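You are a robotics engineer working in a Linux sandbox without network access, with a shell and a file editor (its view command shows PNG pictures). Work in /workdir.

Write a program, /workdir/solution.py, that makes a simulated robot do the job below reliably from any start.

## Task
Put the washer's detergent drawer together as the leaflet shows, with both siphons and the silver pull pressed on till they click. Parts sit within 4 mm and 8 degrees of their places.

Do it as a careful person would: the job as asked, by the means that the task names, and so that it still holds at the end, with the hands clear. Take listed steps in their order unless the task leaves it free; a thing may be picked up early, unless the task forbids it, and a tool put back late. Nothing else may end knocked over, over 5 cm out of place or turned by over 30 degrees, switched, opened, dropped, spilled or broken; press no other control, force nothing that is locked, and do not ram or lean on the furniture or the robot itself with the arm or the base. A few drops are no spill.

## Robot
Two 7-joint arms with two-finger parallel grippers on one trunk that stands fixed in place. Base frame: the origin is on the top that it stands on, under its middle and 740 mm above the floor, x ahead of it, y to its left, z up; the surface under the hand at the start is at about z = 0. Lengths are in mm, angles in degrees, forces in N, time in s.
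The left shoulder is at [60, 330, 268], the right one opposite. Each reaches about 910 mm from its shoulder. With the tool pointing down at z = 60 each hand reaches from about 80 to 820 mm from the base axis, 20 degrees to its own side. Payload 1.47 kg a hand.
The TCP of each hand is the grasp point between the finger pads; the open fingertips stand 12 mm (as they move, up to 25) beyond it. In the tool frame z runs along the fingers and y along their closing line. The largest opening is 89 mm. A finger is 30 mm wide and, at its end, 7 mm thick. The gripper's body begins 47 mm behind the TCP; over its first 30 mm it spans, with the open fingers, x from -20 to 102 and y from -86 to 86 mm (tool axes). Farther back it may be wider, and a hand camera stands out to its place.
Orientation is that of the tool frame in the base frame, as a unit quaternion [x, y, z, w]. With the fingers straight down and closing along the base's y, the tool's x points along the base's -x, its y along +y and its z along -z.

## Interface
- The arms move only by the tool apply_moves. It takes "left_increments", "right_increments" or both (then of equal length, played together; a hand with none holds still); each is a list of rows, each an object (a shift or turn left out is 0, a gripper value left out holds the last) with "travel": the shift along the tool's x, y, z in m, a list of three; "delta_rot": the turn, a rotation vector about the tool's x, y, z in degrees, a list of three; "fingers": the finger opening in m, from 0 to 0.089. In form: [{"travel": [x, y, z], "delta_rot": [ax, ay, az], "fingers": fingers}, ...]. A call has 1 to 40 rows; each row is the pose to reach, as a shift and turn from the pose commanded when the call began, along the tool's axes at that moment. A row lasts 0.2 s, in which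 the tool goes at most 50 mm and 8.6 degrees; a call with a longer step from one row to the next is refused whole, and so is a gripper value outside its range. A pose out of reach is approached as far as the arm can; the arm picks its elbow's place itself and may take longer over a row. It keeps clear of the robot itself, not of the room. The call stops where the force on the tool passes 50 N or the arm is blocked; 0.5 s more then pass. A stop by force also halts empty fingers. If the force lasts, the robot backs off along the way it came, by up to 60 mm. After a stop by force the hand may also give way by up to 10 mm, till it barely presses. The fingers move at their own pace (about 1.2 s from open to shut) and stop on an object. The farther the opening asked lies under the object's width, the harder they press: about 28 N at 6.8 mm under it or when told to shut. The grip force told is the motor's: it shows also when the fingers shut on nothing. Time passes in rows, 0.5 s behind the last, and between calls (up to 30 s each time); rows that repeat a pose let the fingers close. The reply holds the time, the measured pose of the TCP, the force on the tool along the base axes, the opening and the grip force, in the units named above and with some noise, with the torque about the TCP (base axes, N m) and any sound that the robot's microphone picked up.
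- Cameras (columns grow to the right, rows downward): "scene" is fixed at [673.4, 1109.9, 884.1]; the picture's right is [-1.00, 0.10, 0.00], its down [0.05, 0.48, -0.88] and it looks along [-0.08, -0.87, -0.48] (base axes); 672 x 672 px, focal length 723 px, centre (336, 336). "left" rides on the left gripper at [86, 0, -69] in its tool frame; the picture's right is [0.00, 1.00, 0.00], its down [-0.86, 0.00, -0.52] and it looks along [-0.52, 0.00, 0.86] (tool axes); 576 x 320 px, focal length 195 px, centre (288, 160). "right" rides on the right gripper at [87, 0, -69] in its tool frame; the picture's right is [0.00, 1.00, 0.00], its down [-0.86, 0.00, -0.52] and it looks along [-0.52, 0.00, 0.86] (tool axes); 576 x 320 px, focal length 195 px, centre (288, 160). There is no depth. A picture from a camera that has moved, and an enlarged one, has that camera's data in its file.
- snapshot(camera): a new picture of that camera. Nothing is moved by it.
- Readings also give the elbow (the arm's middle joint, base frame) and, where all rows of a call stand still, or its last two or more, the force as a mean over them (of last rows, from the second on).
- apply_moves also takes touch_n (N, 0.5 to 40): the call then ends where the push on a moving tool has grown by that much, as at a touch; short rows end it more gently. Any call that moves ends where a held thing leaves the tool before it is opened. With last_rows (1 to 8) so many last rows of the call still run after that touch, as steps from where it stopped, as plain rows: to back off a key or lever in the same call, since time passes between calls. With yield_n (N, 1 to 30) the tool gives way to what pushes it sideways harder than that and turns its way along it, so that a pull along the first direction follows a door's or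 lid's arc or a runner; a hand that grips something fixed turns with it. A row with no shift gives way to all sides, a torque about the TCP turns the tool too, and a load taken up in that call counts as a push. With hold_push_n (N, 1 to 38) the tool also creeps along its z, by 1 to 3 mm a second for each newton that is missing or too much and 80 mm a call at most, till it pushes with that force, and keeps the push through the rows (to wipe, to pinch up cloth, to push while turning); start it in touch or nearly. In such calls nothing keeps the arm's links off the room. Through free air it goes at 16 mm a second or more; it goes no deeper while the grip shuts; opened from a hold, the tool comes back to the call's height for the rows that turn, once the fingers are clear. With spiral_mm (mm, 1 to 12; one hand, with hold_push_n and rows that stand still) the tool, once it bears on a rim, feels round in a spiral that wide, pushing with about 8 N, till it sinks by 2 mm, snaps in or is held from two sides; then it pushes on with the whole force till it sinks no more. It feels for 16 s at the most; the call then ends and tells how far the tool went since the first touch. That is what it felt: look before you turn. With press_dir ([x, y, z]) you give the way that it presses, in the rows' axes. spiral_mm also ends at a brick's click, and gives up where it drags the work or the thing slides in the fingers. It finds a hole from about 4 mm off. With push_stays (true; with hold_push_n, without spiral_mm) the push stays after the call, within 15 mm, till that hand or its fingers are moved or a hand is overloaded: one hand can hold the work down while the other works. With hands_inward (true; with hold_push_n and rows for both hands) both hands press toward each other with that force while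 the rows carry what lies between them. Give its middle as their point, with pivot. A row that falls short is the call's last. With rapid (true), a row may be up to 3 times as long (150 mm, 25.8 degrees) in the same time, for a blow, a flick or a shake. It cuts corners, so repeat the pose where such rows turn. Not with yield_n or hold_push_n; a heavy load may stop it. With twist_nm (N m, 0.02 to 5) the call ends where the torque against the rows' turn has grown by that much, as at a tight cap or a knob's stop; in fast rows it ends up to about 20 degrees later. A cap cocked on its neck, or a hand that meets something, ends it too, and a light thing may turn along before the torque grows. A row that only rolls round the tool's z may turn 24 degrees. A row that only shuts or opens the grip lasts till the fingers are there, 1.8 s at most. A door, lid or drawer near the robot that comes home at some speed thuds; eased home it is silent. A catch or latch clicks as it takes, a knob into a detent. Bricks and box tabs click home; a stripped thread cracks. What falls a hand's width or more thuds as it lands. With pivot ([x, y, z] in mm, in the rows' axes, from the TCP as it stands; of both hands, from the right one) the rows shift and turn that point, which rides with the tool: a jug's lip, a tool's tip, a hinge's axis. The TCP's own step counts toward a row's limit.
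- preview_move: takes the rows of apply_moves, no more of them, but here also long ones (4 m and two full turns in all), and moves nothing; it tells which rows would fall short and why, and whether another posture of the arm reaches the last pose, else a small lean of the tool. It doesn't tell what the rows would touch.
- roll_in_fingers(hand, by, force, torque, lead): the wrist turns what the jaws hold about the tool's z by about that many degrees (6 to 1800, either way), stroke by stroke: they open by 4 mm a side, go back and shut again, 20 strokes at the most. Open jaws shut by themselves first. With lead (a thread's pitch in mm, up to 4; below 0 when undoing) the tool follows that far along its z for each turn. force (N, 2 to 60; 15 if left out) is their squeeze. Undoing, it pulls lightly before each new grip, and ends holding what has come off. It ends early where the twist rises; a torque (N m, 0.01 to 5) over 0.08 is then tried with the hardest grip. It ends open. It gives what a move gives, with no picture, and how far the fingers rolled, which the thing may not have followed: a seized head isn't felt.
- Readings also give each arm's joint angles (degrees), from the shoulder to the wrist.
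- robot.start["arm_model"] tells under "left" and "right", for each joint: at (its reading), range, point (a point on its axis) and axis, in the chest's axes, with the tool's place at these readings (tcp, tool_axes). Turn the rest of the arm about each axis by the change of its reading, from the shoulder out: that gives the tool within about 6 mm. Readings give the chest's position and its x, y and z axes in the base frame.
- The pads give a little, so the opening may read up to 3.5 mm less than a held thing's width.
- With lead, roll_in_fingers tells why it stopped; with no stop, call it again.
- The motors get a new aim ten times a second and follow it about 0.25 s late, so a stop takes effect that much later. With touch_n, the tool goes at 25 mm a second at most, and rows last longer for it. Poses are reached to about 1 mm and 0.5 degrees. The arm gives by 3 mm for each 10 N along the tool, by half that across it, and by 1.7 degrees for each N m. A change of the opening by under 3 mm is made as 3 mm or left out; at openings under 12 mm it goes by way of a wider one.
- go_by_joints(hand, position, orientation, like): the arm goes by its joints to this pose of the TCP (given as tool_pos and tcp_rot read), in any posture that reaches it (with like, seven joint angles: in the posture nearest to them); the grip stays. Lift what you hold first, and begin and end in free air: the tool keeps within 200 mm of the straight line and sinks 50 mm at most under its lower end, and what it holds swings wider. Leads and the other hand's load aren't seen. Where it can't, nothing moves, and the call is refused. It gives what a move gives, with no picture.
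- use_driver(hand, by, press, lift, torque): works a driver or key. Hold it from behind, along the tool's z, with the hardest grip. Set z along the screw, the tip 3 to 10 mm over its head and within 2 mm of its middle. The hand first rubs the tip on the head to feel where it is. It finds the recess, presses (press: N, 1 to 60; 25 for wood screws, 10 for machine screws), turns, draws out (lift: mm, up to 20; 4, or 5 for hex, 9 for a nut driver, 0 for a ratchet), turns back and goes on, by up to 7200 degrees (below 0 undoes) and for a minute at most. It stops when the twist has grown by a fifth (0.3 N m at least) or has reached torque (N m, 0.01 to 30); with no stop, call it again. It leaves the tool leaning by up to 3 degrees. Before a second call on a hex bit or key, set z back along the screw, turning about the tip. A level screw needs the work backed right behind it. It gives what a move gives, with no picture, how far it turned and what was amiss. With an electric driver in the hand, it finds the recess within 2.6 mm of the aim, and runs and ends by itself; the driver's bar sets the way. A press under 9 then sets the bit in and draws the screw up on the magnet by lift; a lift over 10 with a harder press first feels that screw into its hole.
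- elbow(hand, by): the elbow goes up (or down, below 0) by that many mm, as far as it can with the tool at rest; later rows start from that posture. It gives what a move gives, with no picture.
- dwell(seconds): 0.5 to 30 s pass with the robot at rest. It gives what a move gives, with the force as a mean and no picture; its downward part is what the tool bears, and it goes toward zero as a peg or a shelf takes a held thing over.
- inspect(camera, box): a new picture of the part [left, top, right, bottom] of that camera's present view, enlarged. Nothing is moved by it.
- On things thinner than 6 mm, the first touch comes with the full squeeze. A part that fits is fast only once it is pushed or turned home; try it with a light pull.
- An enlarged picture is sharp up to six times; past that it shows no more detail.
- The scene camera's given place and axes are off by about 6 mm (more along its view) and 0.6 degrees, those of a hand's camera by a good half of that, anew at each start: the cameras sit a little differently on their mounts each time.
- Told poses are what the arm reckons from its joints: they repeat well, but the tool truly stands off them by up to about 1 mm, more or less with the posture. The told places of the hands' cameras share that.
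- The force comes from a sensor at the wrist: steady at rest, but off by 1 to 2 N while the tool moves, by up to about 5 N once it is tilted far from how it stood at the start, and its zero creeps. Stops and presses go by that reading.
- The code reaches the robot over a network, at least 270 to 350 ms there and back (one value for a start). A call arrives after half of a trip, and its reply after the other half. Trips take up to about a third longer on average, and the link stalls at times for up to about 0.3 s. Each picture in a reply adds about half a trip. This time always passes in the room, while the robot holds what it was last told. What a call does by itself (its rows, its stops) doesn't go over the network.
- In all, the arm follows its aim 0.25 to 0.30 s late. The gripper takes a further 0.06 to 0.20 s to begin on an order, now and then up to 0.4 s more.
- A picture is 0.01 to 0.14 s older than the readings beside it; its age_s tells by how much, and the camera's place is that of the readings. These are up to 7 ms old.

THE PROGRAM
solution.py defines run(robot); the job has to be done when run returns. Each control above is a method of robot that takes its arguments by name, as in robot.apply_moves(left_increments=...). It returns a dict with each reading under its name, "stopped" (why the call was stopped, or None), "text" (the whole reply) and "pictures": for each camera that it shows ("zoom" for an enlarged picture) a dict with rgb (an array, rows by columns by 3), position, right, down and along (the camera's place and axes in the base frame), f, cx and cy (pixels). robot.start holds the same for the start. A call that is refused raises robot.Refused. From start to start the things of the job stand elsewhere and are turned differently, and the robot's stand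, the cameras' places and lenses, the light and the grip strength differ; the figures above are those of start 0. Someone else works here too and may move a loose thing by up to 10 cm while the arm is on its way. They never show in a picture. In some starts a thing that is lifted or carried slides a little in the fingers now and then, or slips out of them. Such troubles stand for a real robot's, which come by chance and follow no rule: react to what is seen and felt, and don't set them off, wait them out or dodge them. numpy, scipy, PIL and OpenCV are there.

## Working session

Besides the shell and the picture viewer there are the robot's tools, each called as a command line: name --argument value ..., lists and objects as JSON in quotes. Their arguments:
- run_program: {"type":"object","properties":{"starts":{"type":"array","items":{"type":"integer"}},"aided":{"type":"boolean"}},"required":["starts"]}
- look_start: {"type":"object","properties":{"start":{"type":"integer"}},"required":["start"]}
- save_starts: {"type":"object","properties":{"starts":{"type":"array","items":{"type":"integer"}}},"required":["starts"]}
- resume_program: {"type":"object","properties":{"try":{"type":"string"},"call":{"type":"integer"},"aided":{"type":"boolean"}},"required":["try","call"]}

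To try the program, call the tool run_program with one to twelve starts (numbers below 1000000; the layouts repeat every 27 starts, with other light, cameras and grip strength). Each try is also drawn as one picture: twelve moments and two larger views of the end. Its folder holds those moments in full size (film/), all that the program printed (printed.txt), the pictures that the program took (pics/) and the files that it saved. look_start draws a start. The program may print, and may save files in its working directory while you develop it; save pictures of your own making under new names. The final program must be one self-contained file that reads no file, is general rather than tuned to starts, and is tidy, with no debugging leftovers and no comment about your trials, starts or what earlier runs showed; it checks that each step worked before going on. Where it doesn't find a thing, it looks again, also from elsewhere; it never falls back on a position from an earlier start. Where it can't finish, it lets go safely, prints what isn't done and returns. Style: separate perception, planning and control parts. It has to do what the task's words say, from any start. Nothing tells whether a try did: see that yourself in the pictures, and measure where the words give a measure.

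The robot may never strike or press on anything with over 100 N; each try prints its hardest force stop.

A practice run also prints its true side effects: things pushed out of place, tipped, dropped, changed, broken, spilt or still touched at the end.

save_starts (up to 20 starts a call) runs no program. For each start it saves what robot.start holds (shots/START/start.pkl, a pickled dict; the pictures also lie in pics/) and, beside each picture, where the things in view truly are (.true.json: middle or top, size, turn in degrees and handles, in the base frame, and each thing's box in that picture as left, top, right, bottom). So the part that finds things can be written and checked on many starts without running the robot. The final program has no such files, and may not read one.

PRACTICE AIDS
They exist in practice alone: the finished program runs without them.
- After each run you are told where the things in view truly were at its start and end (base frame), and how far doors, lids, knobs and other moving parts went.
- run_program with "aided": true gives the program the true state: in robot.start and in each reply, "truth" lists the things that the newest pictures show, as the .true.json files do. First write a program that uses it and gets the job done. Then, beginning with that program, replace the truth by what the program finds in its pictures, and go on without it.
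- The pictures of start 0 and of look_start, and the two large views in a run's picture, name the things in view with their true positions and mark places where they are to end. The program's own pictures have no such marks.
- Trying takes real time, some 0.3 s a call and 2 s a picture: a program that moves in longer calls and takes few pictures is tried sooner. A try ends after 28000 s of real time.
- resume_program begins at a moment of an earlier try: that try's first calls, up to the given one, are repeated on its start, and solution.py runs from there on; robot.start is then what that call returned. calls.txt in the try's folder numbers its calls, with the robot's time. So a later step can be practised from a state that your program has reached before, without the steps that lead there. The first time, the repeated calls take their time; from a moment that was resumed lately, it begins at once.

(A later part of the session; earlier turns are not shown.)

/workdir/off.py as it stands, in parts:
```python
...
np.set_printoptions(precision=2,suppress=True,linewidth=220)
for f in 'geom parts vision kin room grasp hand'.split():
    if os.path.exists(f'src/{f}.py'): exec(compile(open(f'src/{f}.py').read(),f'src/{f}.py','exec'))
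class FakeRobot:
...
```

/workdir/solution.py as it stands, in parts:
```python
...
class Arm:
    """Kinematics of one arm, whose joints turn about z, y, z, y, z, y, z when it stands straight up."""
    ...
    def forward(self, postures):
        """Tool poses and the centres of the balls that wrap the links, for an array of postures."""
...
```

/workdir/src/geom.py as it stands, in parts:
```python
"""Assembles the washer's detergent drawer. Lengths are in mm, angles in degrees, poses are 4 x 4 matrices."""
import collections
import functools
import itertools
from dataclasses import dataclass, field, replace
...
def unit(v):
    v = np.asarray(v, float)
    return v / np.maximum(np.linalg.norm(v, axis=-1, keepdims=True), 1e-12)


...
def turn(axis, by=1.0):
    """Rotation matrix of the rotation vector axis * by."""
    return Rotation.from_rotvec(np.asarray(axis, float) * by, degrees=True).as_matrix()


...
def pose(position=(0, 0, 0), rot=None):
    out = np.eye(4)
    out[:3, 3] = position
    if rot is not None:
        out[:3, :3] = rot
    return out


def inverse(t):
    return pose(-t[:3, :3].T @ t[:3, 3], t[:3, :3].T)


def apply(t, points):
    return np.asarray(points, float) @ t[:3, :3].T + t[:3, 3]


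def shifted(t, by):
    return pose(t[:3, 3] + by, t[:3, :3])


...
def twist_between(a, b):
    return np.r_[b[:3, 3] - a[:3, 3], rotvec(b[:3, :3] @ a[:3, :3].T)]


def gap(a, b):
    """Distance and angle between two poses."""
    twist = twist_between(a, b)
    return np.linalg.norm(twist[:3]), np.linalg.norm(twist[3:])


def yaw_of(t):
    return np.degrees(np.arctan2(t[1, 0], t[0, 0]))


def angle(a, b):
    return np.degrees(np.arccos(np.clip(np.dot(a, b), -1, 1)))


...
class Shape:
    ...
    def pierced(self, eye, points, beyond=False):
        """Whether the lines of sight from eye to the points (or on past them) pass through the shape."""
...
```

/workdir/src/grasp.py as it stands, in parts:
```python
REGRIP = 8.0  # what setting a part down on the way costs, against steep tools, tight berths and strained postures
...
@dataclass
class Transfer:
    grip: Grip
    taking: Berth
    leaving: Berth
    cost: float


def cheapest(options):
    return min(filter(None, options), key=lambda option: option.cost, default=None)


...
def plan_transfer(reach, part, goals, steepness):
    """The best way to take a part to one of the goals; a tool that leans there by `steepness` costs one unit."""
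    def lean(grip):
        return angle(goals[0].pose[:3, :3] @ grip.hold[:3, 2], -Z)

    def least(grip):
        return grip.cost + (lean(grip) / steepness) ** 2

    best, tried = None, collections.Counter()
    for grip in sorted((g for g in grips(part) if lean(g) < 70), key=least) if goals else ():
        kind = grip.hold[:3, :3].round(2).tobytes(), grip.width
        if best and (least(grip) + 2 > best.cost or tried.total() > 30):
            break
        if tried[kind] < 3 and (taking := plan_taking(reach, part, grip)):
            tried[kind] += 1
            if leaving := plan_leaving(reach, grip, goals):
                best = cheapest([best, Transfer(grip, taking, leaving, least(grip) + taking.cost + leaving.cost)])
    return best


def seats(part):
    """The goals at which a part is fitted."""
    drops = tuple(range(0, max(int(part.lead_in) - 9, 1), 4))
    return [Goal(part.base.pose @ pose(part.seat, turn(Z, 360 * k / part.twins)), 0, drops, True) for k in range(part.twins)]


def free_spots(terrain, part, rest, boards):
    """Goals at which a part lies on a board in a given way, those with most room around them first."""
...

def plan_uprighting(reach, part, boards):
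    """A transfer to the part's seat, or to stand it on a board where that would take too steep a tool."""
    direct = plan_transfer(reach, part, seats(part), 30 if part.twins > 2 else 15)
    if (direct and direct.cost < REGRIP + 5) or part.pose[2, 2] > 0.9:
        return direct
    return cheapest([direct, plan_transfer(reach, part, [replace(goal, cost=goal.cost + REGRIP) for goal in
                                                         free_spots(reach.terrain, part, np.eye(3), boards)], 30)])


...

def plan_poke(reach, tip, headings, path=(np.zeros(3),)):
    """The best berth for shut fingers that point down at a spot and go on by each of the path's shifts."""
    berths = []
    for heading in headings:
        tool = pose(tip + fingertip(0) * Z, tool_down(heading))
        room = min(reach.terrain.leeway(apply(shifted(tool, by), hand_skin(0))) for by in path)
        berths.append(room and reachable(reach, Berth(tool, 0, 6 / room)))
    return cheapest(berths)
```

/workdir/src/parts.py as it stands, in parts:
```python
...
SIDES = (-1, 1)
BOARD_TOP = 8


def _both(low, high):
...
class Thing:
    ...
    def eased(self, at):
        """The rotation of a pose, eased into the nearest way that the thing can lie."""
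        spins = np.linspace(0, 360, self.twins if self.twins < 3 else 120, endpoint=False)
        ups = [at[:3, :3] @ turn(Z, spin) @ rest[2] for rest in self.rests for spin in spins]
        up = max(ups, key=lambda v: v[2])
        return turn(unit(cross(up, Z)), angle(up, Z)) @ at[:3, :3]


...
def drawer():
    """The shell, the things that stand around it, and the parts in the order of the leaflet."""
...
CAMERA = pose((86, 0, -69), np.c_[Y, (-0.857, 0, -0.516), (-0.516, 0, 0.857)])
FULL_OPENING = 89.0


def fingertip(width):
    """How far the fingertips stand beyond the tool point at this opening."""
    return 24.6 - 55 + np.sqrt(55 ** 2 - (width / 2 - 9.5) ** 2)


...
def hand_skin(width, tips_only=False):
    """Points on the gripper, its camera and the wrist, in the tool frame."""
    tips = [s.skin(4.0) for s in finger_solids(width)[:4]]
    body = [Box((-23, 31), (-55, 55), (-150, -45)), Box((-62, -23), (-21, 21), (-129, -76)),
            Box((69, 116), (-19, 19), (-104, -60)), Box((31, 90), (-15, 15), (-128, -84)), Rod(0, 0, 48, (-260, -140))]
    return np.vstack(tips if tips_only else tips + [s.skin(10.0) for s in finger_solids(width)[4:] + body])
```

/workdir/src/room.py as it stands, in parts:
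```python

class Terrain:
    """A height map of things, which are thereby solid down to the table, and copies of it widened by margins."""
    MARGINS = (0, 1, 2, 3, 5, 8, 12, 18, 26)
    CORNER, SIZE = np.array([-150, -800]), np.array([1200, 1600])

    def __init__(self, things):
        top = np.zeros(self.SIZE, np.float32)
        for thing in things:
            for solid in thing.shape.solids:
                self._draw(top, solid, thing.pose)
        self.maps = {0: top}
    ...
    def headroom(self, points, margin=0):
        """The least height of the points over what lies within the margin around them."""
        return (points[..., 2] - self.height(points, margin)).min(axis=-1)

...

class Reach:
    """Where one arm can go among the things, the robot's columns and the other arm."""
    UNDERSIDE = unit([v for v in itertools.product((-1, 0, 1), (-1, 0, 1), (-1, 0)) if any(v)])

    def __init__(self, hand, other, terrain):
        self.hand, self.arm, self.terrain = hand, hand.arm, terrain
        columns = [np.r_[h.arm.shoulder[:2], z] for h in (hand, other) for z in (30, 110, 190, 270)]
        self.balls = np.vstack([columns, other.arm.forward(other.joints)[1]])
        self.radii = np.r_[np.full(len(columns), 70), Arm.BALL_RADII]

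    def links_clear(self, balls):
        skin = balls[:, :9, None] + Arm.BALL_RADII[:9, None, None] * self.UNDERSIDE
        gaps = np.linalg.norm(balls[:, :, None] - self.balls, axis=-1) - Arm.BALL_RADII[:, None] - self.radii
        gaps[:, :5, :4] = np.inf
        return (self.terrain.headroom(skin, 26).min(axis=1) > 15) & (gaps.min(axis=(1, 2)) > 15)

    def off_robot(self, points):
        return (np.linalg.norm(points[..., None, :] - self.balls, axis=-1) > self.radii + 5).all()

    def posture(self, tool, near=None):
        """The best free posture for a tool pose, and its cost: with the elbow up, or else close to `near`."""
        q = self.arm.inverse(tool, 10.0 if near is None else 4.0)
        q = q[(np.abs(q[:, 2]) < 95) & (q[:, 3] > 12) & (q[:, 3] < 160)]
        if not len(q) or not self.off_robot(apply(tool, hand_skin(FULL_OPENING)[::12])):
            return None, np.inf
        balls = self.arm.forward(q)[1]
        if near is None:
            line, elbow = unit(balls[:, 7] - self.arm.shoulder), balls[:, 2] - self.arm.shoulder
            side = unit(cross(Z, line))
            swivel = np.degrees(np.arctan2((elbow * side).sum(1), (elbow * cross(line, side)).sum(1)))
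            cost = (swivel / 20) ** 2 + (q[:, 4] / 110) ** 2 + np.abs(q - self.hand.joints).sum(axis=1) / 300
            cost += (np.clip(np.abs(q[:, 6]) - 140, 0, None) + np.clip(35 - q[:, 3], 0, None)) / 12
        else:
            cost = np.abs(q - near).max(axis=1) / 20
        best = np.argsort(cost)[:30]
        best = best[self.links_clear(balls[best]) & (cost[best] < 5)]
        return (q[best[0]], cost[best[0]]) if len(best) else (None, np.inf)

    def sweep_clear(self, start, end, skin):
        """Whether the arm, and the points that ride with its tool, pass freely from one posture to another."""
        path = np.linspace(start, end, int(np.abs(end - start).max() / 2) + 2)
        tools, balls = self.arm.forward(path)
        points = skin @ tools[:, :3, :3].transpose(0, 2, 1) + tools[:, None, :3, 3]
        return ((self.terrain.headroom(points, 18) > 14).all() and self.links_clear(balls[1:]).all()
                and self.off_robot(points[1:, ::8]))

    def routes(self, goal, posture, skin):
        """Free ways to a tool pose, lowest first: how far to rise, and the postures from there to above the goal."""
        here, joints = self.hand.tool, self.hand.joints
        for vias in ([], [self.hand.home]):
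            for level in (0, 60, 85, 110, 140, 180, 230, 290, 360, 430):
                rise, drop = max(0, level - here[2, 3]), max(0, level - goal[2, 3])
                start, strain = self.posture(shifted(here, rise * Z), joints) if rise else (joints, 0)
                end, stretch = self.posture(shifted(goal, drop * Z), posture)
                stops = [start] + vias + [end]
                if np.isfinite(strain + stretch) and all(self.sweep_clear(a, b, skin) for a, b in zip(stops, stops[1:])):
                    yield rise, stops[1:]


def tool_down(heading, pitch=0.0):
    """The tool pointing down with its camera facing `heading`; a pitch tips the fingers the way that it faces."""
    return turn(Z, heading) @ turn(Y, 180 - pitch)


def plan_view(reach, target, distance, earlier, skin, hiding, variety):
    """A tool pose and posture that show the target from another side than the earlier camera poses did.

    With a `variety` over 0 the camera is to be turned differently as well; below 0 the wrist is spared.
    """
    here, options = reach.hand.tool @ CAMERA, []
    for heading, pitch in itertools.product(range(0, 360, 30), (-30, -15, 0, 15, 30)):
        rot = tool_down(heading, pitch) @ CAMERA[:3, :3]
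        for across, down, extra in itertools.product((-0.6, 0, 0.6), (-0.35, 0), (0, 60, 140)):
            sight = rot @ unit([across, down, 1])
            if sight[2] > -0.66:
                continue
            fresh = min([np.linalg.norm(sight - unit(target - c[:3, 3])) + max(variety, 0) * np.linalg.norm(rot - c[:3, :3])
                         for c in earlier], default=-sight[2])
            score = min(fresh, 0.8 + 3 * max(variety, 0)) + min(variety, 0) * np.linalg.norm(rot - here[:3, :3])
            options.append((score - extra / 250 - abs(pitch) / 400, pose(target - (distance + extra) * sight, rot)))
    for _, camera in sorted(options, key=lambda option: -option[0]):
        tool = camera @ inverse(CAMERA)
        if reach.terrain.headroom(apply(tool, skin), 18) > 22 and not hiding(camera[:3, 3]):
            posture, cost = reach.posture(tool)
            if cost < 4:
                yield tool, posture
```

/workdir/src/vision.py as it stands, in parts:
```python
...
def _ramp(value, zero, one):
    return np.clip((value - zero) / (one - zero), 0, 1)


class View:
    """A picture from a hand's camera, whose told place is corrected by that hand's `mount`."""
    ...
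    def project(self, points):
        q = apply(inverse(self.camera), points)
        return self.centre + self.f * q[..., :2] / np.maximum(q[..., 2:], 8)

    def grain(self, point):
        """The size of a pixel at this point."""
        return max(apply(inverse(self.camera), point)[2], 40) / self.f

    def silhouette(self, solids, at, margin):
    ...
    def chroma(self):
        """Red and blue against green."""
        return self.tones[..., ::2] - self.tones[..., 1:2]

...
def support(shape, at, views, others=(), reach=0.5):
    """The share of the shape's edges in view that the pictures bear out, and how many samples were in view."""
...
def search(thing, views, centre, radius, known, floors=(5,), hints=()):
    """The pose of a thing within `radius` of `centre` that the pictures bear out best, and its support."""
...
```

```bash
cd /workdir; python - <<'EOF'
p='/workdir/src/room.py'; s=open(p).read()
a=s.index("class Reach:"); b=s.index("    def off_robot(")
s=s[:a]+'''class Reach:
    """Where one arm can go among the things, the robot's columns and the other arm, which is parked."""
    UNDERSIDE = unit([v for v in itertools.product((-1, 0, 1), (-1, 0, 1), (-1, 0)) if any(v)])

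    def __init__(self, hand, other, terrain):
        self.hand, self.arm, self.terrain = hand, hand.arm, terrain
        columns = [np.r_[h.arm.shoulder[:2], z] for h in (hand, other) for z in (30, 110, 190, 270)]
        self.balls = np.vstack([columns, other.arm.forward(other.home)[1]])
        self.radii = np.r_[np.full(len(columns), 70), Arm.BALL_RADII]

    def clearance(self, balls):
        """How far the links of each posture keep from the things and from the rest of the robot."""
        underside = Arm.BALL_RADII[:9, None, None] * self.UNDERSIDE
        underside[:2, :, 2] *= 0.75  # the upper arm is wider than it is thick
        gaps = np.linalg.norm(balls[:, :, None] - self.balls, axis=-1) - Arm.BALL_RADII[:, None] - self.radii
        gaps[:, :5, :4] = np.inf
        return np.minimum(self.terrain.headroom(balls[:, :9, None] + underside, 18).min(axis=1), gaps.min(axis=(1, 2)))

'''+s[b:]
s=s.replace('''        best = np.argsort(cost)[:30]
        best = best[self.links_clear(balls[best]) & (cost[best] < 5)]
        return (q[best[0]], cost[best[0]]) if len(best) else (None, np.inf)
''','''        best = np.argsort(cost)[:30]
        room = self.clearance(balls[best])
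        cost = np.where((room > 8) & (cost[best] < 5), cost[best] + (near is None) * _ramp(room, 40, 0) * 3, np.inf)
        return (q[best[cost.argmin()]], cost.min()) if np.isfinite(cost.min()) else (None, np.inf)
''')
a=s.index("    def sweep_clear("); b=s.index("def tool_down(")
s=s[:a]+'''    def sweep_clear(self, start, end, skin):
        """Whether the arm, and the points that ride with its tool, pass high and free from one posture to another."""
        path = np.linspace(start, end, int(np.abs(end - start).max() / 2) + 2)
        tools, balls = self.arm.forward(path)
        points = skin @ tools[:, :3, :3].transpose(0, 2, 1) + tools[:, None, :3, 3]
        return (points[..., 2].min() > TRAVEL_HEIGHT and (self.terrain.headroom(points, 18) > 12).all()
                and (self.clearance(balls[1:]) > 5).all() and self.off_robot(points[1:, ::8]))

    def routes(self, goal, posture, skin):
        """Free ways to a tool pose, lowest first: a pose to rise to, and the postures from there to above the goal."""
        here, joints = self.hand.tool, self.hand.joints
        for vias in ([], [self.hand.home]):
            for level in TRAVEL_HEIGHT + np.array([3, 12, 25, 50, 90, 140, 200, 260]):
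                risen, over = (shifted(t, max(0, level - apply(t, skin)[:, 2].min()) * Z) for t in (here, goal))
                start, strain = self.posture(risen, joints) if risen[2, 3] > here[2, 3] else (joints, 0)
                end, stretch = self.posture(over, posture)
                stops = [start] + vias + [end]
                if np.isfinite(strain + stretch) and all(self.sweep_clear(a, b, skin) for a, b in zip(stops, stops[1:])):
                    yield risen, stops[1:]


'''+s[b:]
s=s.replace('''

class Terrain:''','''

TRAVEL_HEIGHT = 84  # over every part, wherever it may have been put


class Terrain:''',1)
s=s.replace('''        if reach.terrain.headroom(apply(tool, skin), 18) > 22 and not hiding(camera[:3, 3]):''','''        points = apply(tool, skin)
        if points[:, 2].min() > TRAVEL_HEIGHT + 3 and reach.terrain.headroom(points, 18) > 22 and not hiding(camera[:3, 3]):''')
open(p,'w').write(s)

p='/workdir/src/grasp.py'; s=open(p).read()
s=s.replace('''class Transfer:
    grip: Grip''','''class Transfer:
    reach: Reach
    grip: Grip''').replace("Transfer(grip, taking, leaving, least","Transfer(reach, grip, taking, leaving, least")
a=s.index("def plan_uprighting("); b=s.index("def plan_poke(")
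s=s[:a]+'''def plan_for_either(reaches, part, goals, steepness):
    """The best transfer; the second arm is considered where the first has no easy one."""
    best = plan_transfer(reaches[0], part, goals, steepness)
    if best and best.cost - best.leaving.goal.cost < 6:
        return best
    second = plan_transfer(reaches[1], part, goals, steepness)
    return cheapest([best, second and replace(second, cost=second.cost + 2)])


def plan_uprighting(reaches, part, boards):
    """A transfer to the part's seat, or to stand it on a board where that would take too steep a tool."""
    direct = plan_for_either(reaches, part, seats(part), 30 if part.twins > 2 else 15)
    if (direct and direct.cost < REGRIP + 5) or part.pose[2, 2] > 0.9:
        return direct
    spots = [replace(goal, cost=goal.cost + REGRIP) for goal in free_spots(reaches[0].terrain, part, np.eye(3), boards)]
    return cheapest([direct, plan_for_either(reaches, part, spots, 30)])


def plan_step(reaches, part, boards):
    """The next transfer of a part; one that lies awkwardly is first laid where it can be taken up well."""
    best, tried = plan_uprighting(reaches, part, boards), []
    if best and best.cost < 2 * REGRIP + 8:
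        return best
    for goal in free_spots(reaches[0].terrain, part, part.eased(part.pose), boards):
        if len(tried) < 16 and all(distance > 90 or by > 40 for distance, by in (gap(goal.pose, t) for t in tried)):
            tried.append(goal.pose)
            now = plan_for_either(reaches, part, [goal], 30)
            if then := now and plan_uprighting(reaches, replace(part, pose=goal.pose), boards):
                best = cheapest([best, replace(now, cost=now.cost + then.cost + REGRIP)])
                if then.cost < REGRIP + 4:
                    break
    return best


'''+s[b:]
open(p,'w').write(s)
EOF
cat > src/hand.py <<'EOF'


# ======================================================================================================================
# Control
# ======================================================================================================================
class Setback(Exception):
    """A step didn't work out."""


class Hand:
    """One arm with its gripper and camera."""

    def __init__(self, robot, name):
        self.robot, self.name = robot, name
        self.arm = Arm(robot.start["arm_model"][name], np.array(robot.start["chest position"]))
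        self.mount, self.white = np.eye(4), np.float32([0.02, -0.07])
        self._note(robot.start)
        self.home = self.joints
        self.lens = View(robot.start["pictures"][name], self)

    def _note(self, reply):
        self.tool = pose(reply[f"{self.name}_tool_pos"], Rotation.from_quat(reply[f"{self.name}_tcp_rot"]).as_matrix())
        self.joints = np.array(reply[f"{self.name}_joint angles"])
        self.width = reply[f"{self.name}_width"]
        self.force = np.array(reply[f"{self.name}_wrist_force"])
        return reply

    def picture(self, target=None, radius=None):
        """A picture of all that the camera sees, or one enlarged to a radius around a target."""
        lens = self.lens
        if target is not None:
            target = apply(lens.tool @ inverse(self.tool), target)
            half = np.clip(radius / lens.grain(target) / lens.size[1], 1 / 12, 1 / 2) * lens.size
            middle = np.clip(lens.project(target), half, lens.size - half)
        if target is None or half[1] > 0.45 * lens.size[1]:
            reply = self.robot.snapshot(camera=self.name)
        else:
            reply = self.robot.inspect(camera=self.name, box=np.r_[middle - half, middle + half].round().astype(int).tolist())
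        return View(next(iter(reply["pictures"].values())), self)

    def run(self, twists, opening=None, **options):
        """Plays rows, each a shift and turn from the present pose, along the base's axes."""
        rows = []
        for twist in twists:
            travel, spin = np.reshape(twist, (2, 3)) @ self.tool[:3, :3]
            rows.append({"travel": (travel / 1000).tolist(), "delta_rot": spin.tolist()})
            if opening is not None:
                rows[-1]["fingers"] = float(np.clip(opening, 0, FULL_OPENING)) / 1000
        return self._note(self.robot.apply_moves(**{f"{self.name}_increments": rows}, **options))

    def slide(self, goal, step=20.0, **options):
        """Goes to a pose in a straight line, by rows of about this length."""
        twist = twist_between(self.tool, goal)
        count = int(np.clip(np.ceil(max(np.linalg.norm(twist[:3]) / step, np.linalg.norm(twist[3:]) / 5)), 1, 40))
        return self.run([twist * (k + 1) / count for k in range(count)], **options)

    def rise(self, by, step=15.0):
        return self.slide(shifted(self.tool, by * Z), step)

    def settle(self, goal, spots, tolerance):
        """Comes down on a pose till the spots that ride with the tool are right; tiny moves alone would stick."""
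        for _ in range(6):
            miss = apply(goal, spots) - apply(self.tool, spots)
            log("settle", np.abs(miss).max(axis=0), twist_between(self.tool, goal))  # dev
            if np.abs(miss * (1, 1, 0.3)).max() < tolerance:
                break
            twist = twist_between(self.tool, goal)
            if np.linalg.norm(twist[:3]) > 25 or np.linalg.norm(twist[3:]) > 6:
                self.slide(shifted(goal, 8 * Z), 10)
            else:
                self.run([twist + np.r_[0, 0, height, 0, 0, 0] for height in (8, 8, 5, 2, 0)])

    def set_fingers(self, opening):
        return self.run([np.zeros(6)] * 2, opening)

    def swing(self, posture):
        """Goes to a posture by the joints."""
        tool = self.arm.forward(posture)[0]
        return self._note(self.robot.go_by_joints(hand=self.name, position=tool[:3, 3].tolist(), like=posture.tolist(),
                                                  orientation=Rotation.from_matrix(tool[:3, :3]).as_quat().tolist()))


class Arms:
    """Moves the hands through free air, one at a time."""

    def __init__(self, robot, scene):
        self.robot, self.scene = robot, scene
        self.hands = Hand(robot, "left"), Hand(robot, "right")

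    def other(self, hand):
        return self.hands[hand is self.hands[0]]

    def nearest(self, point):
        return min(self.hands, key=lambda hand: np.linalg.norm(hand.arm.shoulder - point))

    def reach(self, hand, *but):
        return Reach(hand, self.other(hand), Terrain(self.scene.known(*but)))

    def reaches(self, hand, *but):
        first = self.reach(hand, *but)
        return first, Reach(self.other(hand), hand, first.terrain)

    def clear_the_way(self):
        """Lifts both hands over everything and takes them to their sides, from where they overlook the table."""
        for hand in self.hands:
            hand.slide(shifted(hand.tool, max(0, 350 - hand.tool[2, 3]) * Z), 40, opening=NARROW)
        for hand, side in zip(self.hands, (1, -1)):
            tool = pose((320, side * 480, 360), tool_down(-side * 115))
            hand.home = hand.arm.inverse(tool)[0]
        for hand, side in zip(self.hands, (1, -1)):
            hand.home = self.reach(hand).posture(pose((320, side * 480, 360), tool_down(-side * 115)))[0]
            hand.swing(hand.home)

    def park(self, hand):
        if np.abs(hand.joints - hand.home).max() > 8:
            self._travel(self.reach(hand), hand.arm.forward(hand.home)[0], hand.home, hand_skin(round(hand.width)))

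    def go(self, reach, tool, posture, opening=None, load=np.zeros((0, 3))):
        """Takes a hand, with the points of its load, over the things and down to a pose."""
        hand = reach.hand
        self.park(self.other(hand))
        skin = np.vstack([hand_skin(round(w)) for w in {hand.width, opening or hand.width}] + [load])
        self._travel(reach, tool, posture, skin)
        if opening is not None and abs(opening - hand.width) > 2:
            hand.set_fingers(opening)
        if hand.tool[2, 3] > tool[2, 3] + 3:
            if hand.tool[2, 3] > tool[2, 3] + 90:
                hand.slide(shifted(tool, 60 * Z), 30)
            if hand.slide(tool, 5, touch_n=6)["stopped"]:
                raise Setback("something is in the way")

    def _travel(self, reach, tool, posture, skin):
        hand = reach.hand
        for risen, stops in itertools.islice(reach.routes(tool, posture, skin), 4):
            if risen[2, 3] > hand.tool[2, 3] + 1 and (reason := hand.slide(risen, 20)["stopped"]):
                raise Setback(f"the lift was stopped ({reason})")
            try:
                for stop in stops:
                    if reason := hand.swing(stop)["stopped"]:
                        raise Setback(f"the swing was stopped ({reason})")
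                    if np.abs(hand.joints - stop).max() > 5: log("off posture", hand.joints, stop)  # dev
                return
            except self.robot.Refused as e:
                log("refused", e)  # dev
                continue
        raise Setback("the arm finds no way there")
EOF
cat > src/look.py <<'EOF'


class Lookout:
    """Takes the cameras where they show the things, and keeps the scene up to date."""

    def __init__(self, arms, scene):
        self.arms, self.scene = arms, scene

    def overview(self, aside=0):
        """Pictures of the whole table from high above."""
        views = []
        for hand, side in zip(self.arms.hands, (1, -1)):
            reach = self.arms.reach(hand)
            for x, y, z, pitch in ((430, 150, 480, -12), (620, 130, 450, -15), (630, 380, 440, -30)):
                camera = pose((x - aside, side * (y + aside), z), tool_down(180, pitch) @ CAMERA[:3, :3])
                views += self._look_from(reach, [(camera @ inverse(CAMERA), reach.posture(camera @ inverse(CAMERA))[0])])
        return views

    def _look_from(self, reach, stations):
        """A list of one picture from the first of the stations that the hand gets to, or an empty one."""
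        for tool, posture in itertools.islice(stations, 4):
            with contextlib.suppress(Setback):
                if posture is not None:
                    self.arms.go(reach, tool, posture, NARROW)
                    return [reach.hand.picture()]
        return []

    def circle(self, hand, thing, distance, count, variety=-0.1, enlarge=True):
        """Wide and enlarged pictures of a thing from several sides."""
        reach, others = self.arms.reach(hand), self.scene.known(thing)
        top = apply(thing.pose, thing.shape.skin)
        top = top[top[:, 2] >= np.median(top[:, 2])][::max(1, len(top) // 60)]

        def hiding(eye):
            hidden = [t.shape.pierced(apply(inverse(t.pose), eye), apply(inverse(t.pose), top + 2 * Z)) for t in others]
            return np.any(hidden, axis=0).mean() > 0.35

        wide, close = [], []
        for _ in range(count):
            stations = plan_view(reach, thing.middle, distance, [v.camera for v in wide], hand_skin(NARROW), hiding, variety)
            for view in self._look_from(reach, stations):
                wide.append(view)
                close.append(hand.picture(thing.middle, thing.shape.radius + 22) if enlarge else view)
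        return wide, close

    def find(self, thing, views, centre=TABLE_MIDDLE, radius=550):
        """Searches pictures for a thing and notes it if they bear it out well enough."""
        floors = (4, 40) if isinstance(thing, Part) and radius < 200 else (4,) if isinstance(thing, Part) else (0,)
        hints = [] if thing.pose is None else [thing.pose]
        at, share = search(thing, views, centre, radius, self.scene.known(thing), floors, hints)
        log("find", thing.name, radius, share, [round(r[0], 2) for r in DEBUG[:4]], truth(thing, at))  # dev
        if share > 0.3:
            self.scene.put(thing, at)
        return share

    def calibrate(self, hand):
        """Learns from the shell how the hand's camera sits and what white looks like in it."""
        shell = self.scene.shell
        wide, close = self.circle(hand, shell, 260, 4, 0.3)
        for _ in range(2):
            hand.mount = np.eye(4)
            at = fit(shell.shape, shell.pose, wide + close, (10, 10, 0.3, 0.1, 0.1, 3),
                     (6, 6, 4, 4, 2.5, 2.5, 1.5, 1, 0.7, 0.5, 0.4), hands=[hand])
            share = support(shell.shape, at, close)[0]
            log("calibrate", hand.name, len(wide), share, twist_between(np.eye(4), hand.mount), truth(shell, at))  # dev
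            if share > 0.55 and len(wide) > 2:
                self.scene.put(shell, at)
                hand.white = np.median(np.vstack([v.chroma()[v.silhouette(shell.shape.solids, at, 0) & v.clear] for v in close]), axis=0)
                return wide
            hand.mount = np.eye(4)
            self.find(shell, wide, shell.middle, 150)
            wide, close = self.circle(hand, shell, 280, 4, 0.3)
        return wide

    def survey(self):
        """Finds everything on the table."""
        scene, views = self.scene, self.overview()
        for thing in (*scene.boards, scene.shell, scene.leaflet):
            if self.find(thing, views) < 0.35:
                views += self.overview(70)
                if self.find(thing, views) < 0.3:
                    raise Setback(f"the {thing.name} isn't to be seen")
        views = []
        for hand in reversed(self.arms.hands):
            views += self.calibrate(hand)
            for board in scene.boards:
                if hand is self.arms.nearest(board.middle):
                    views += self.circle(hand, board, 270, 3, enlarge=False)[0]
        self.recheck(views, (*scene.boards, scene.leaflet))
        doubtful = [part for part in scene.parts if self.find(part, views) < 0.5]
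        for part in doubtful:
            self.locate(part)

    def locate(self, thing):
        """Looks closely at a thing; where it isn't, looks around that place and then all over. Returns wide pictures."""
        loose, wide = isinstance(thing, Part), []
        for attempt in range(4):
            if attempt == 1 and wide:
                self.find(thing, wide, thing.middle, 160)
            elif attempt or thing.pose is None:
                views = [v for place in (*self.scene.boards, self.scene.shell)
                         for v in self.circle(self.arms.nearest(place.middle), place, 240 + 40 * attempt, 3, enlarge=False)[0]]
                self.find(thing, views + (self.overview() if attempt > 2 else []))
            if thing.pose is not None:
                before, distance = thing.pose, max(190, 2.2 * thing.shape.radius)
                wide, close = self.circle(self.arms.nearest(thing.middle), thing, distance, 3)
                if close and self.find(thing, close, thing.middle, 25 if loose else 130) > (0.6 if loose else 0.42):
                    return wide
                self.scene.put(thing, before)
        raise Setback(f"the {thing.name} isn't to be seen")

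    def recheck(self, views, things):
        """Follows those of the things that the pictures no longer show in their places."""
        for thing in things:
            others = self.scene.known(thing)
            share, count = support(thing.shape, thing.pose, views, others, 1.5)
            log("recheck", thing.name, share, count, truth(thing, thing.pose))  # dev
            if count > 40 and share < 0.33:
                self.locate(thing)
EOF
cat > src/scene.py <<'EOF'


class Scene:
    """What is known of where the things are."""

    def __init__(self):
        self.shell, (self.leaflet, *self.boards), self.parts = drawer()

    def known(self, *but):
        return [t for t in (self.leaflet, *self.boards, self.shell, *self.parts) if t.pose is not None and t not in but]

    def put(self, thing, at):
        """Notes a thing's pose; what is fitted to it goes along."""
        for part in self.parts:
            if part.fitted and part.base is thing:
                self.put(part, at @ inverse(thing.pose) @ part.pose)
        thing.pose = at


def fit_held(part, view, hold, others):
    """How the part sits in the fingers, where it can have slid and swung; with its support."""
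    tool, results = view.tool, []
    pads = tool @ pose((0, 0, fingertip(10) - 6))
    for x, z, swing in [(0, 0, 0)] + [np.multiply(step, side) for step in np.diag([6, 6, 10]) for side in SIDES]:
        guess = pads @ pose((x, 0, z), turn(Y, swing)) @ inverse(pads) @ tool @ inverse(hold)
        at = fit(part.shape, guess, [view], (2, 0.4, 1.5, 0.6, 3, 0.6), (2.5, 1.5, 1, 0.7, 0.5, 0.35, 0.3), others, tool[:3, :3])
        share = support(part.shape, at, [view], others, 0.3)[0]
        results.append((share + 0.06 * (not results), inverse(at) @ tool, share))
    return max(results, key=lambda result: result[0])[1:]
EOF
cat > src/job.py <<'EOF'


class Job:
    """Fits the parts one after the other."""

    def __init__(self, robot):
        self.scene = Scene()
        self.arms = Arms(robot, self.scene)
        self.lookout = Lookout(self.arms, self.scene)

    def prepare(self):
        self.arms.clear_the_way()
        self.lookout.survey()

    def fit_part(self, part):
        """Looks how the part lies and does what that calls for, till it is seated."""
        for _ in range(9):
            try:
                if self.step(part):
                    return
            except Setback as setback:
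                print(f"{part.name}: {setback}")
                raise  # dev
        raise Setback(f"the {part.name} won't go in")

    def step(self, part):
        scene = self.scene
        views = self.lookout.locate(part)
        self.lookout.recheck(views + [hand.picture() for hand in self.arms.hands if hand is not views[-1].hand],
                             [t for t in scene.known(part) if not getattr(t, "fitted", False)])
        transfer = plan_step(self.arms.reaches(views[-1].hand, part), part, scene.boards)
        if not transfer:
            if not self.topple(part):
                raise Setback("it can't be taken hold of")
            return False
        log("plan", describe(transfer))  # dev
        grip = self.take(part, transfer)
        if not transfer.leaving.goal.is_seat:
            self.set_down(part, transfer.reach, grip, transfer.leaving)
            return False
        self.insert(part, transfer.reach, grip, transfer.leaving)
        if part.clicks:
            self.press(part, transfer.reach.hand)
        return self.check(part, transfer.reach.hand)

    def take(self, part, transfer):
        """Closes the fingers on a part and lifts it; returns the grip as it turned out."""
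        reach, grip, berth = transfer.reach, transfer.grip, transfer.taking
        hand, closing = reach.hand, berth.tool[:3, 1]
        back = unit(Z - closing[2] * closing)
        rise = apply(part.pose, part.shape.skin)[:, 2].max() + 10 - apply(berth.tool, hand_skin(berth.opening, True))[:, 2].min()
        self.arms.go(reach, shifted(berth.tool, rise * back), berth.posture, berth.opening)
        view, others = hand.picture(part.middle, part.shape.radius + 8), self.scene.known(part)
        at = fit(part.shape, part.pose, [view], (1.5, 1.5, 0.7, 0.7, 0.7, 1), (2, 1.4, 1, 0.7, 0.5, 0.4), others)
        share = support(part.shape, at, [view], others)[0]
        log("hover", share, twist_between(part.pose, at), truth(part, at))  # dev
        if share < 0.4:
            raise Setback("it is no longer there")
        part.pose, goal = at, at @ grip.hold
        hand.settle(shifted(goal, rise * back), [fingertip(grip.width) * Z], 0.8)
        hand.slide(goal, 3, touch_n=5)
        log("down", twist_between(hand.tool, goal))  # dev
        if gap(hand.tool, goal)[0] > 2.5:
            raise Setback("the fingers met something")
        slack = apply(inverse(goal), hand.tool[:3, 3]) * (1, 0, 1)
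        hand.set_fingers(0)
        log("shut", hand.width, hand.force)  # dev
        if not grip.width - 4.5 < hand.width < grip.width + 1.5:
            raise Setback("the fingers missed it")
        if reason := hand.rise(45, 8)["stopped"]:
            raise Setback(f"the lift was stopped ({reason})")
        return self.feel(part, hand, replace(grip, hold=grip.hold @ pose(slack)))

    def feel(self, part, hand, grip):
        """Looks how the part sits in the fingers."""
        part.pose = hand.tool @ inverse(grip.hold)
        view = hand.picture(part.middle, part.shape.radius + 4)
        hold, share = fit_held(part, view, grip.hold, self.scene.known(part))
        log("held", share, hand.width, twist_between(inverse(grip.hold) @ pose(part.shape.middle), inverse(hold) @ pose(part.shape.middle)), truth(part, hand.tool @ inverse(hold)))  # dev
        if share < 0.3:
            raise Setback("it isn't in the fingers")
        part.pose = hand.tool @ inverse(hold)
        return replace(grip, hold=hold)

    def carry(self, part, reach, grip, goal, height, posture):
        load = apply(inverse(grip.hold), part.shape.skin)
        self.arms.go(reach, shifted(goal, height * Z) @ grip.hold, posture, load=load)
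        return self.feel(part, reach.hand, grip)

    def let_go(self, hand, opening):
        hand.set_fingers(opening)
        hand.rise(45, 8)

    def set_down(self, part, reach, grip, berth):
        hand, goal = reach.hand, berth.goal.pose
        grip = self.carry(part, reach, grip, goal, 20, berth.posture)
        hand.settle(shifted(goal, 4 * Z) @ grip.hold, apply(inverse(grip.hold), [part.shape.middle]), 1.5)
        hand.slide(shifted(goal, -2 * Z) @ grip.hold, 0.6, touch_n=2.5)
        log("set down", twist_between(hand.tool @ inverse(grip.hold), goal), hand.force)  # dev
        part.pose = goal
        self.let_go(hand, berth.opening)

    def sight(self, part, hand):
        """Looks again where the part's base is, from right over the seat."""
        base, others = part.base, self.scene.known(part.base)
        views = [hand.picture(apply(base.pose, part.seat) + 30 * Z, 90)]
        at = fit(base.shape, base.pose, views, (2, 2, 0.4, 0.15, 0.15, 1), (2, 1.4, 1, 0.7, 0.5, 0.35, 0.3), others)
        share = support(base.shape, at, views, others)[0]
        log("base", share, twist_between(base.pose, at), truth(base, at))  # dev
        if share < 0.4:
            raise Setback(f"the {base.name} has moved")
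        self.scene.put(base, at)

    def insert(self, part, reach, grip, berth):
        hand = reach.hand
        seat_in_base = inverse(part.base.pose) @ berth.goal.pose
        seat_in_base = pose(part.seat, seat_in_base[:3, :3])
        grip = self.carry(part, reach, grip, berth.goal.pose, part.lead_in + 10, berth.posture)
        foot = np.array([(x, y, 0) for x, y in itertools.product(*zip(part.shape.low[:2], part.shape.high[:2]))])
        for look in range(2):
            self.sight(part, hand)
            seat = part.base.pose @ seat_in_base
            hand.settle(shifted(seat, (part.lead_in + 3) * Z) @ grip.hold, apply(inverse(grip.hold), foot), 0.3)
            grip = self.feel(part, hand, grip)
        self.sight(part, hand)  # dev
        log("aligned", twist_between(hand.tool @ inverse(grip.hold), part.base.pose @ seat_in_base))  # dev

        def height():
            return (hand.tool @ inverse(grip.hold))[2, 3] - seat[2, 3]

        reply = hand.slide(shifted(hand.tool, -9 * Z), 0.8, touch_n=3)
        log("lead", height(), reply["stopped"], hand.force, twist_between(hand.tool @ inverse(grip.hold), seat))  # dev
        if not reply["stopped"]:
            reply = hand.slide(shifted(hand.tool, (berth.drop - height()) * Z), 1.5, touch_n=4)
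            log("in", height(), reply["stopped"], hand.force, twist_between(hand.tool @ inverse(grip.hold), seat))  # dev
        if height() > berth.drop + 4 and height() > part.lead_in - 8:
            down = (-Z @ hand.tool[:3, :3]).tolist()
            reply = hand.run([np.zeros(6)] * 2, hold_push_n=8, spiral_mm=3, press_dir=down)
            log("spiral", height(), reply["text"], twist_between(hand.tool @ inverse(grip.hold), seat))  # dev
        hand.picture()  # dev
        part.pose = shifted(seat, max(height() - berth.drop, 0) * Z)
        self.let_go(hand, berth.opening)

    def press(self, part, hand):
        """Presses a part home with the shut fingertips."""
        top = apply(part.pose, (0, 0, part.shape.high[2]))
        reach = self.arms.reach(hand, part)
        heading = yaw_of(hand.tool) + 180
        berth = plan_poke(reach, top, heading + np.arange(0, 360, 45))
        if not berth:
            raise Setback("the fingers can't get at its top")
        self.arms.go(reach, shifted(berth.tool, 22 * Z), berth.posture, 0)
        self.check(part, hand)  # dev
        hand.settle(shifted(berth.tool, 16 * Z), [fingertip(0) * Z], 0.8)
        reply = hand.slide(shifted(berth.tool, -3 * Z), 1.2, touch_n=3)
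        log("touch", hand.tool[2, 3] - berth.tool[2, 3], hand.force, reply["text"][-200:])  # dev
        reply = hand.run([np.zeros(6)] * 12, hold_push_n=38)
        log("press", hand.tool[2, 3] - berth.tool[2, 3], hand.force, list(reply), reply["text"])  # dev
        hand.rise(35, 8)

    def check(self, part, hand):
        """Whether the picture shows the part in its seat."""
        view, others = hand.picture(part.middle, part.shape.radius + 10), self.scene.known(part)
        at = fit(part.shape, part.pose, [view], (1, 1, 4, 1.5, 1.5, 1.5), (2.5, 1.5, 1, 0.7, 0.5, 0.4), others)
        share = support(part.shape, at, [view], others)[0]
        distance, by = min((gap(at, goal.pose) for goal in seats(part)), key=lambda g: g[1])
        log("check", share, distance, by, at[2, 3], truth(part, at))  # dev
        part.pose, part.fitted = at, True
        return True

    def topple(self, part):
        return False


def run(robot):
    job = Job(robot)
    try:
        job.prepare()
        for part in job.scene.parts:
            job.fit_part(part)
    except Setback as setback:
        print(f"Stopped: {setback}.")
    for hand in job.arms.hands:
        job.arms.park(hand)
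EOF
python - <<'EOF'
p='/workdir/src/parts.py'; s=open(p).read()
s=s.replace("FULL_OPENING = 89.0\n","FULL_OPENING = 89.0\nNARROW = 14  # the opening at which the fingers hide least\n")
s=s.replace("BOARD_TOP = 8\n","BOARD_TOP = 8\nTABLE_MIDDLE = np.array([450, 0])\n")
open(p,'w').write(s)
p='/workdir/src/geom.py'; s=open(p).read()
s=s.replace("import collections\n","import collections\nimport contextlib\n")
open(p,'w').write(s)
p='/workdir/src/hand.py'; s=open(p).read()
s=s.replace('''            tool = pose((320, side * 480, 360), tool_down(-side * 115))
            hand.home = hand.arm.inverse(tool)[0]
        for hand, side in zip(self.hands, (1, -1)):
''','')
open(p,'w').write(s)
EOF
cat > dev_tail.py <<'EOF'


# ---- development harness (never part of the final program)
import pickle, time, traceback, copy, os
np.set_printoptions(precision=2, suppress=True, linewidth=220)
DEV = dict(calls=0, truth={}, time=0, views=[], t0=time.time())
TN = {'shell': 'detergent drawer shell', 'leaflet': 'detergent drawer leaflet', 'front panel': 'drawer front panel', 'silver pull': 'silver drawer pull'}
def _fmt(a):
    if isinstance(a, (float, np.floating)): return f'{a:.2f}'
    if isinstance(a, list): return '[' + ' '.join(_fmt(x) for x in a) + ']'
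    return ' '.join(str(a).split())
def log(*a): print(f"[{DEV['calls']} v{len(DEV['views']) - 1} {DEV['time']:.0f}s]", *map(_fmt, a))
def truth(t, at):
    tr = DEV['truth'].get(TN.get(t.name, t.name))
    if not tr: return ''
    d = apply(at, t.shape.middle) - tr['centre']
    return f"|T d={np.round(d, 1)} tilt {angle(at[:3, 2], Z):.0f}/{tr['tilt']:.0f} dyaw {(yaw_of(at) - tr['yaw'] + 180 / t.twins) % (360 / t.twins) - 180 / t.twins:.1f}"
def describe(tr):
    g, a, b = tr.grip, tr.taking, tr.leaving
    return (f"{tr.reach.hand.name} to {'seat' if b.goal.is_seat else b.goal.pose[:3, 3].round()} cost {tr.cost:.1f} grip {g.cost:.1f} w{g.width:.0f} pick tilt {angle(a.tool[:3, 2], -Z):.0f} camup {a.tool[2, 0] > 0} open {a.opening} c{a.cost:.1f}"
            f" | place tilt {angle(b.tool[:3, 2], -Z):.0f} open {b.opening} drop {b.drop} c{b.cost:.1f}")
class Spy:
    def __init__(s, robot): s._r = robot; s.start = robot.start; s.Refused = robot.Refused; s._see(robot.start)
    def _see(s, r):
        DEV['time'] = r.get('time', DEV['time'])
        for t in r.get('truth') or []: DEV['truth'][t['name']] = t
    def __getattr__(s, name):
        def call(**k):
            DEV['calls'] += 1
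            r = getattr(s._r, name)(**k); s._see(r)
            if r.get('stopped') and 'touch_n' not in k: log('STOPPED', name, r['stopped'])
            for key in r:
                if 'sound' in key or 'heard' in key: log('SOUND', key, r[key])
            return r
        return call
_view_init = View.__init__
def _logged_init(s, picture, hand):
    _view_init(s, picture, hand)
    z = {k: v for k, v in picture.items() if k != 'rgb'}
    z.update(png=cv2.imencode('.png', picture['rgb'])[1], hand=hand.name, tool=hand.tool, width=hand.width, mount=hand.mount, white=hand.white, call=DEV['calls'], truth=dict(DEV['truth']),
             poses={t.name: t.pose for t in DEV['job'].scene.known()} if 'job' in DEV else {})
    s.index = len(DEV['views']); DEV['views'].append(z)
View.__init__ = _logged_init
def checkpoint(job, tag):
    state = dict(calls=DEV['calls'], things={t.name: (t.pose, getattr(t, 'fitted', False)) for t in job.scene.known()}, start=DEV['start'],
                 hands={h.name: (h.mount, h.white, h.home, h.tool, h.joints, h.width) for h in job.arms.hands})
    pickle.dump(state, open(f'state_{DEV["calls"]}.pkl', 'wb')); log('CHECKPOINT', tag, f'real {time.time() - DEV["t0"]:.0f}s')
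_job_init, _fit_part, _prepare, _run = Job.__init__, Job.fit_part, Job.prepare, run
def _init(s, robot): _job_init(s, robot); DEV['job'] = s
def _fit(s, part):
    if part.fitted: return
    if STOP_AT and STOP_AT in part.name: raise Setback('dev stop')
    checkpoint(s, part.name); _fit_part(s, part)
def _resume(s):
    st = DEV['state']
    for t in (s.scene.leaflet, *s.scene.boards, s.scene.shell, *s.scene.parts):
        if t.name in st['things']: t.pose, t.fitted = st['things'][t.name]
    for h in s.arms.hands: h.mount, h.white, h.home, h.tool, h.joints, h.width = st['hands'][h.name]
    DEV['calls'] = st['calls']
Job.__init__, Job.fit_part = _init, _fit
def run(robot):
    spy = Spy(robot)
    if RESUME:
        DEV['state'] = pickle.loads(__import__('base64').b64decode(RESUME)); spy.start = DEV['state']['start']; Job.prepare = _resume
    DEV['start'] = {k: v for k, v in spy.start.items() if k not in ('text', 'truth', 'pictures')}
    DEV['start']['pictures'] = {n: dict(p, rgb=np.zeros(p['rgb'].shape, bool)[..., :1].astype(np.uint8)) for n, p in spy.start['pictures'].items() if n != 'scene'}
    try: _run(spy)
    except Exception: print(traceback.format_exc())
    log('END', f'real {time.time() - DEV["t0"]:.0f}s')
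    pickle.dump((DEV['views'], DEV['truth']), open('log.pkl', 'wb'))
EOF
cat > build.py <<'EOF'
"""build.py final | dev [stop_at] [state.pkl]"""
import sys,base64,re,zlib
src=''.join(open(f'/workdir/src/{f}.py').read() for f in 'geom parts vision scene kin room grasp hand look job'.split())
if sys.argv[1]=='final':
    src=''.join(l for l in src.splitlines(True) if not l.rstrip().endswith('# dev')).replace(' as e:',':')
else:
    stop=sys.argv[2] if len(sys.argv)>2 and sys.argv[2]!='-' else ''
    res=base64.b64encode(zlib.compress(open(sys.argv[3],'rb').read())).decode() if len(sys.argv)>3 else ''
    src+=open('/workdir/dev_tail.py').read().replace("pickle.loads(__import__('base64').b64decode(RESUME))","pickle.loads(__import__('zlib').decompress(__import__('base64').b64decode(RESUME)))")+f'STOP_AT={stop!r}\nRESUME={res!r}\n'
compile(src,'solution.py','exec'); open('/workdir/solution.py','w').write(src); print(len(src.splitlines()),'lines')
EOF
sed -i "s/'geom parts vision kin room grasp hand'/'geom parts vision scene kin room grasp hand look job'/" off.py
python build.py dev teal; python -c "
exec(open('off.py').read())
R=FakeRobot(1); sc=Scene(); A=Arms(R,sc)
for h,side in zip(A.hands,(1,-1)): print(A.reach(h).posture(pose((320, side * 480, 360), tool_down(-side * 115))))
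"
```

```text
1762 lines
(array([-27.77, -34.08,  -1.52, 125.87,  -0.85,  88.2 ,  36.  ]), np.float64(1.300044387513854))
(array([-27.75, -34.05,  -1.54, 125.85,  -0.86,  88.19,  36.  ]), np.float64(1.0303217293709488))
```

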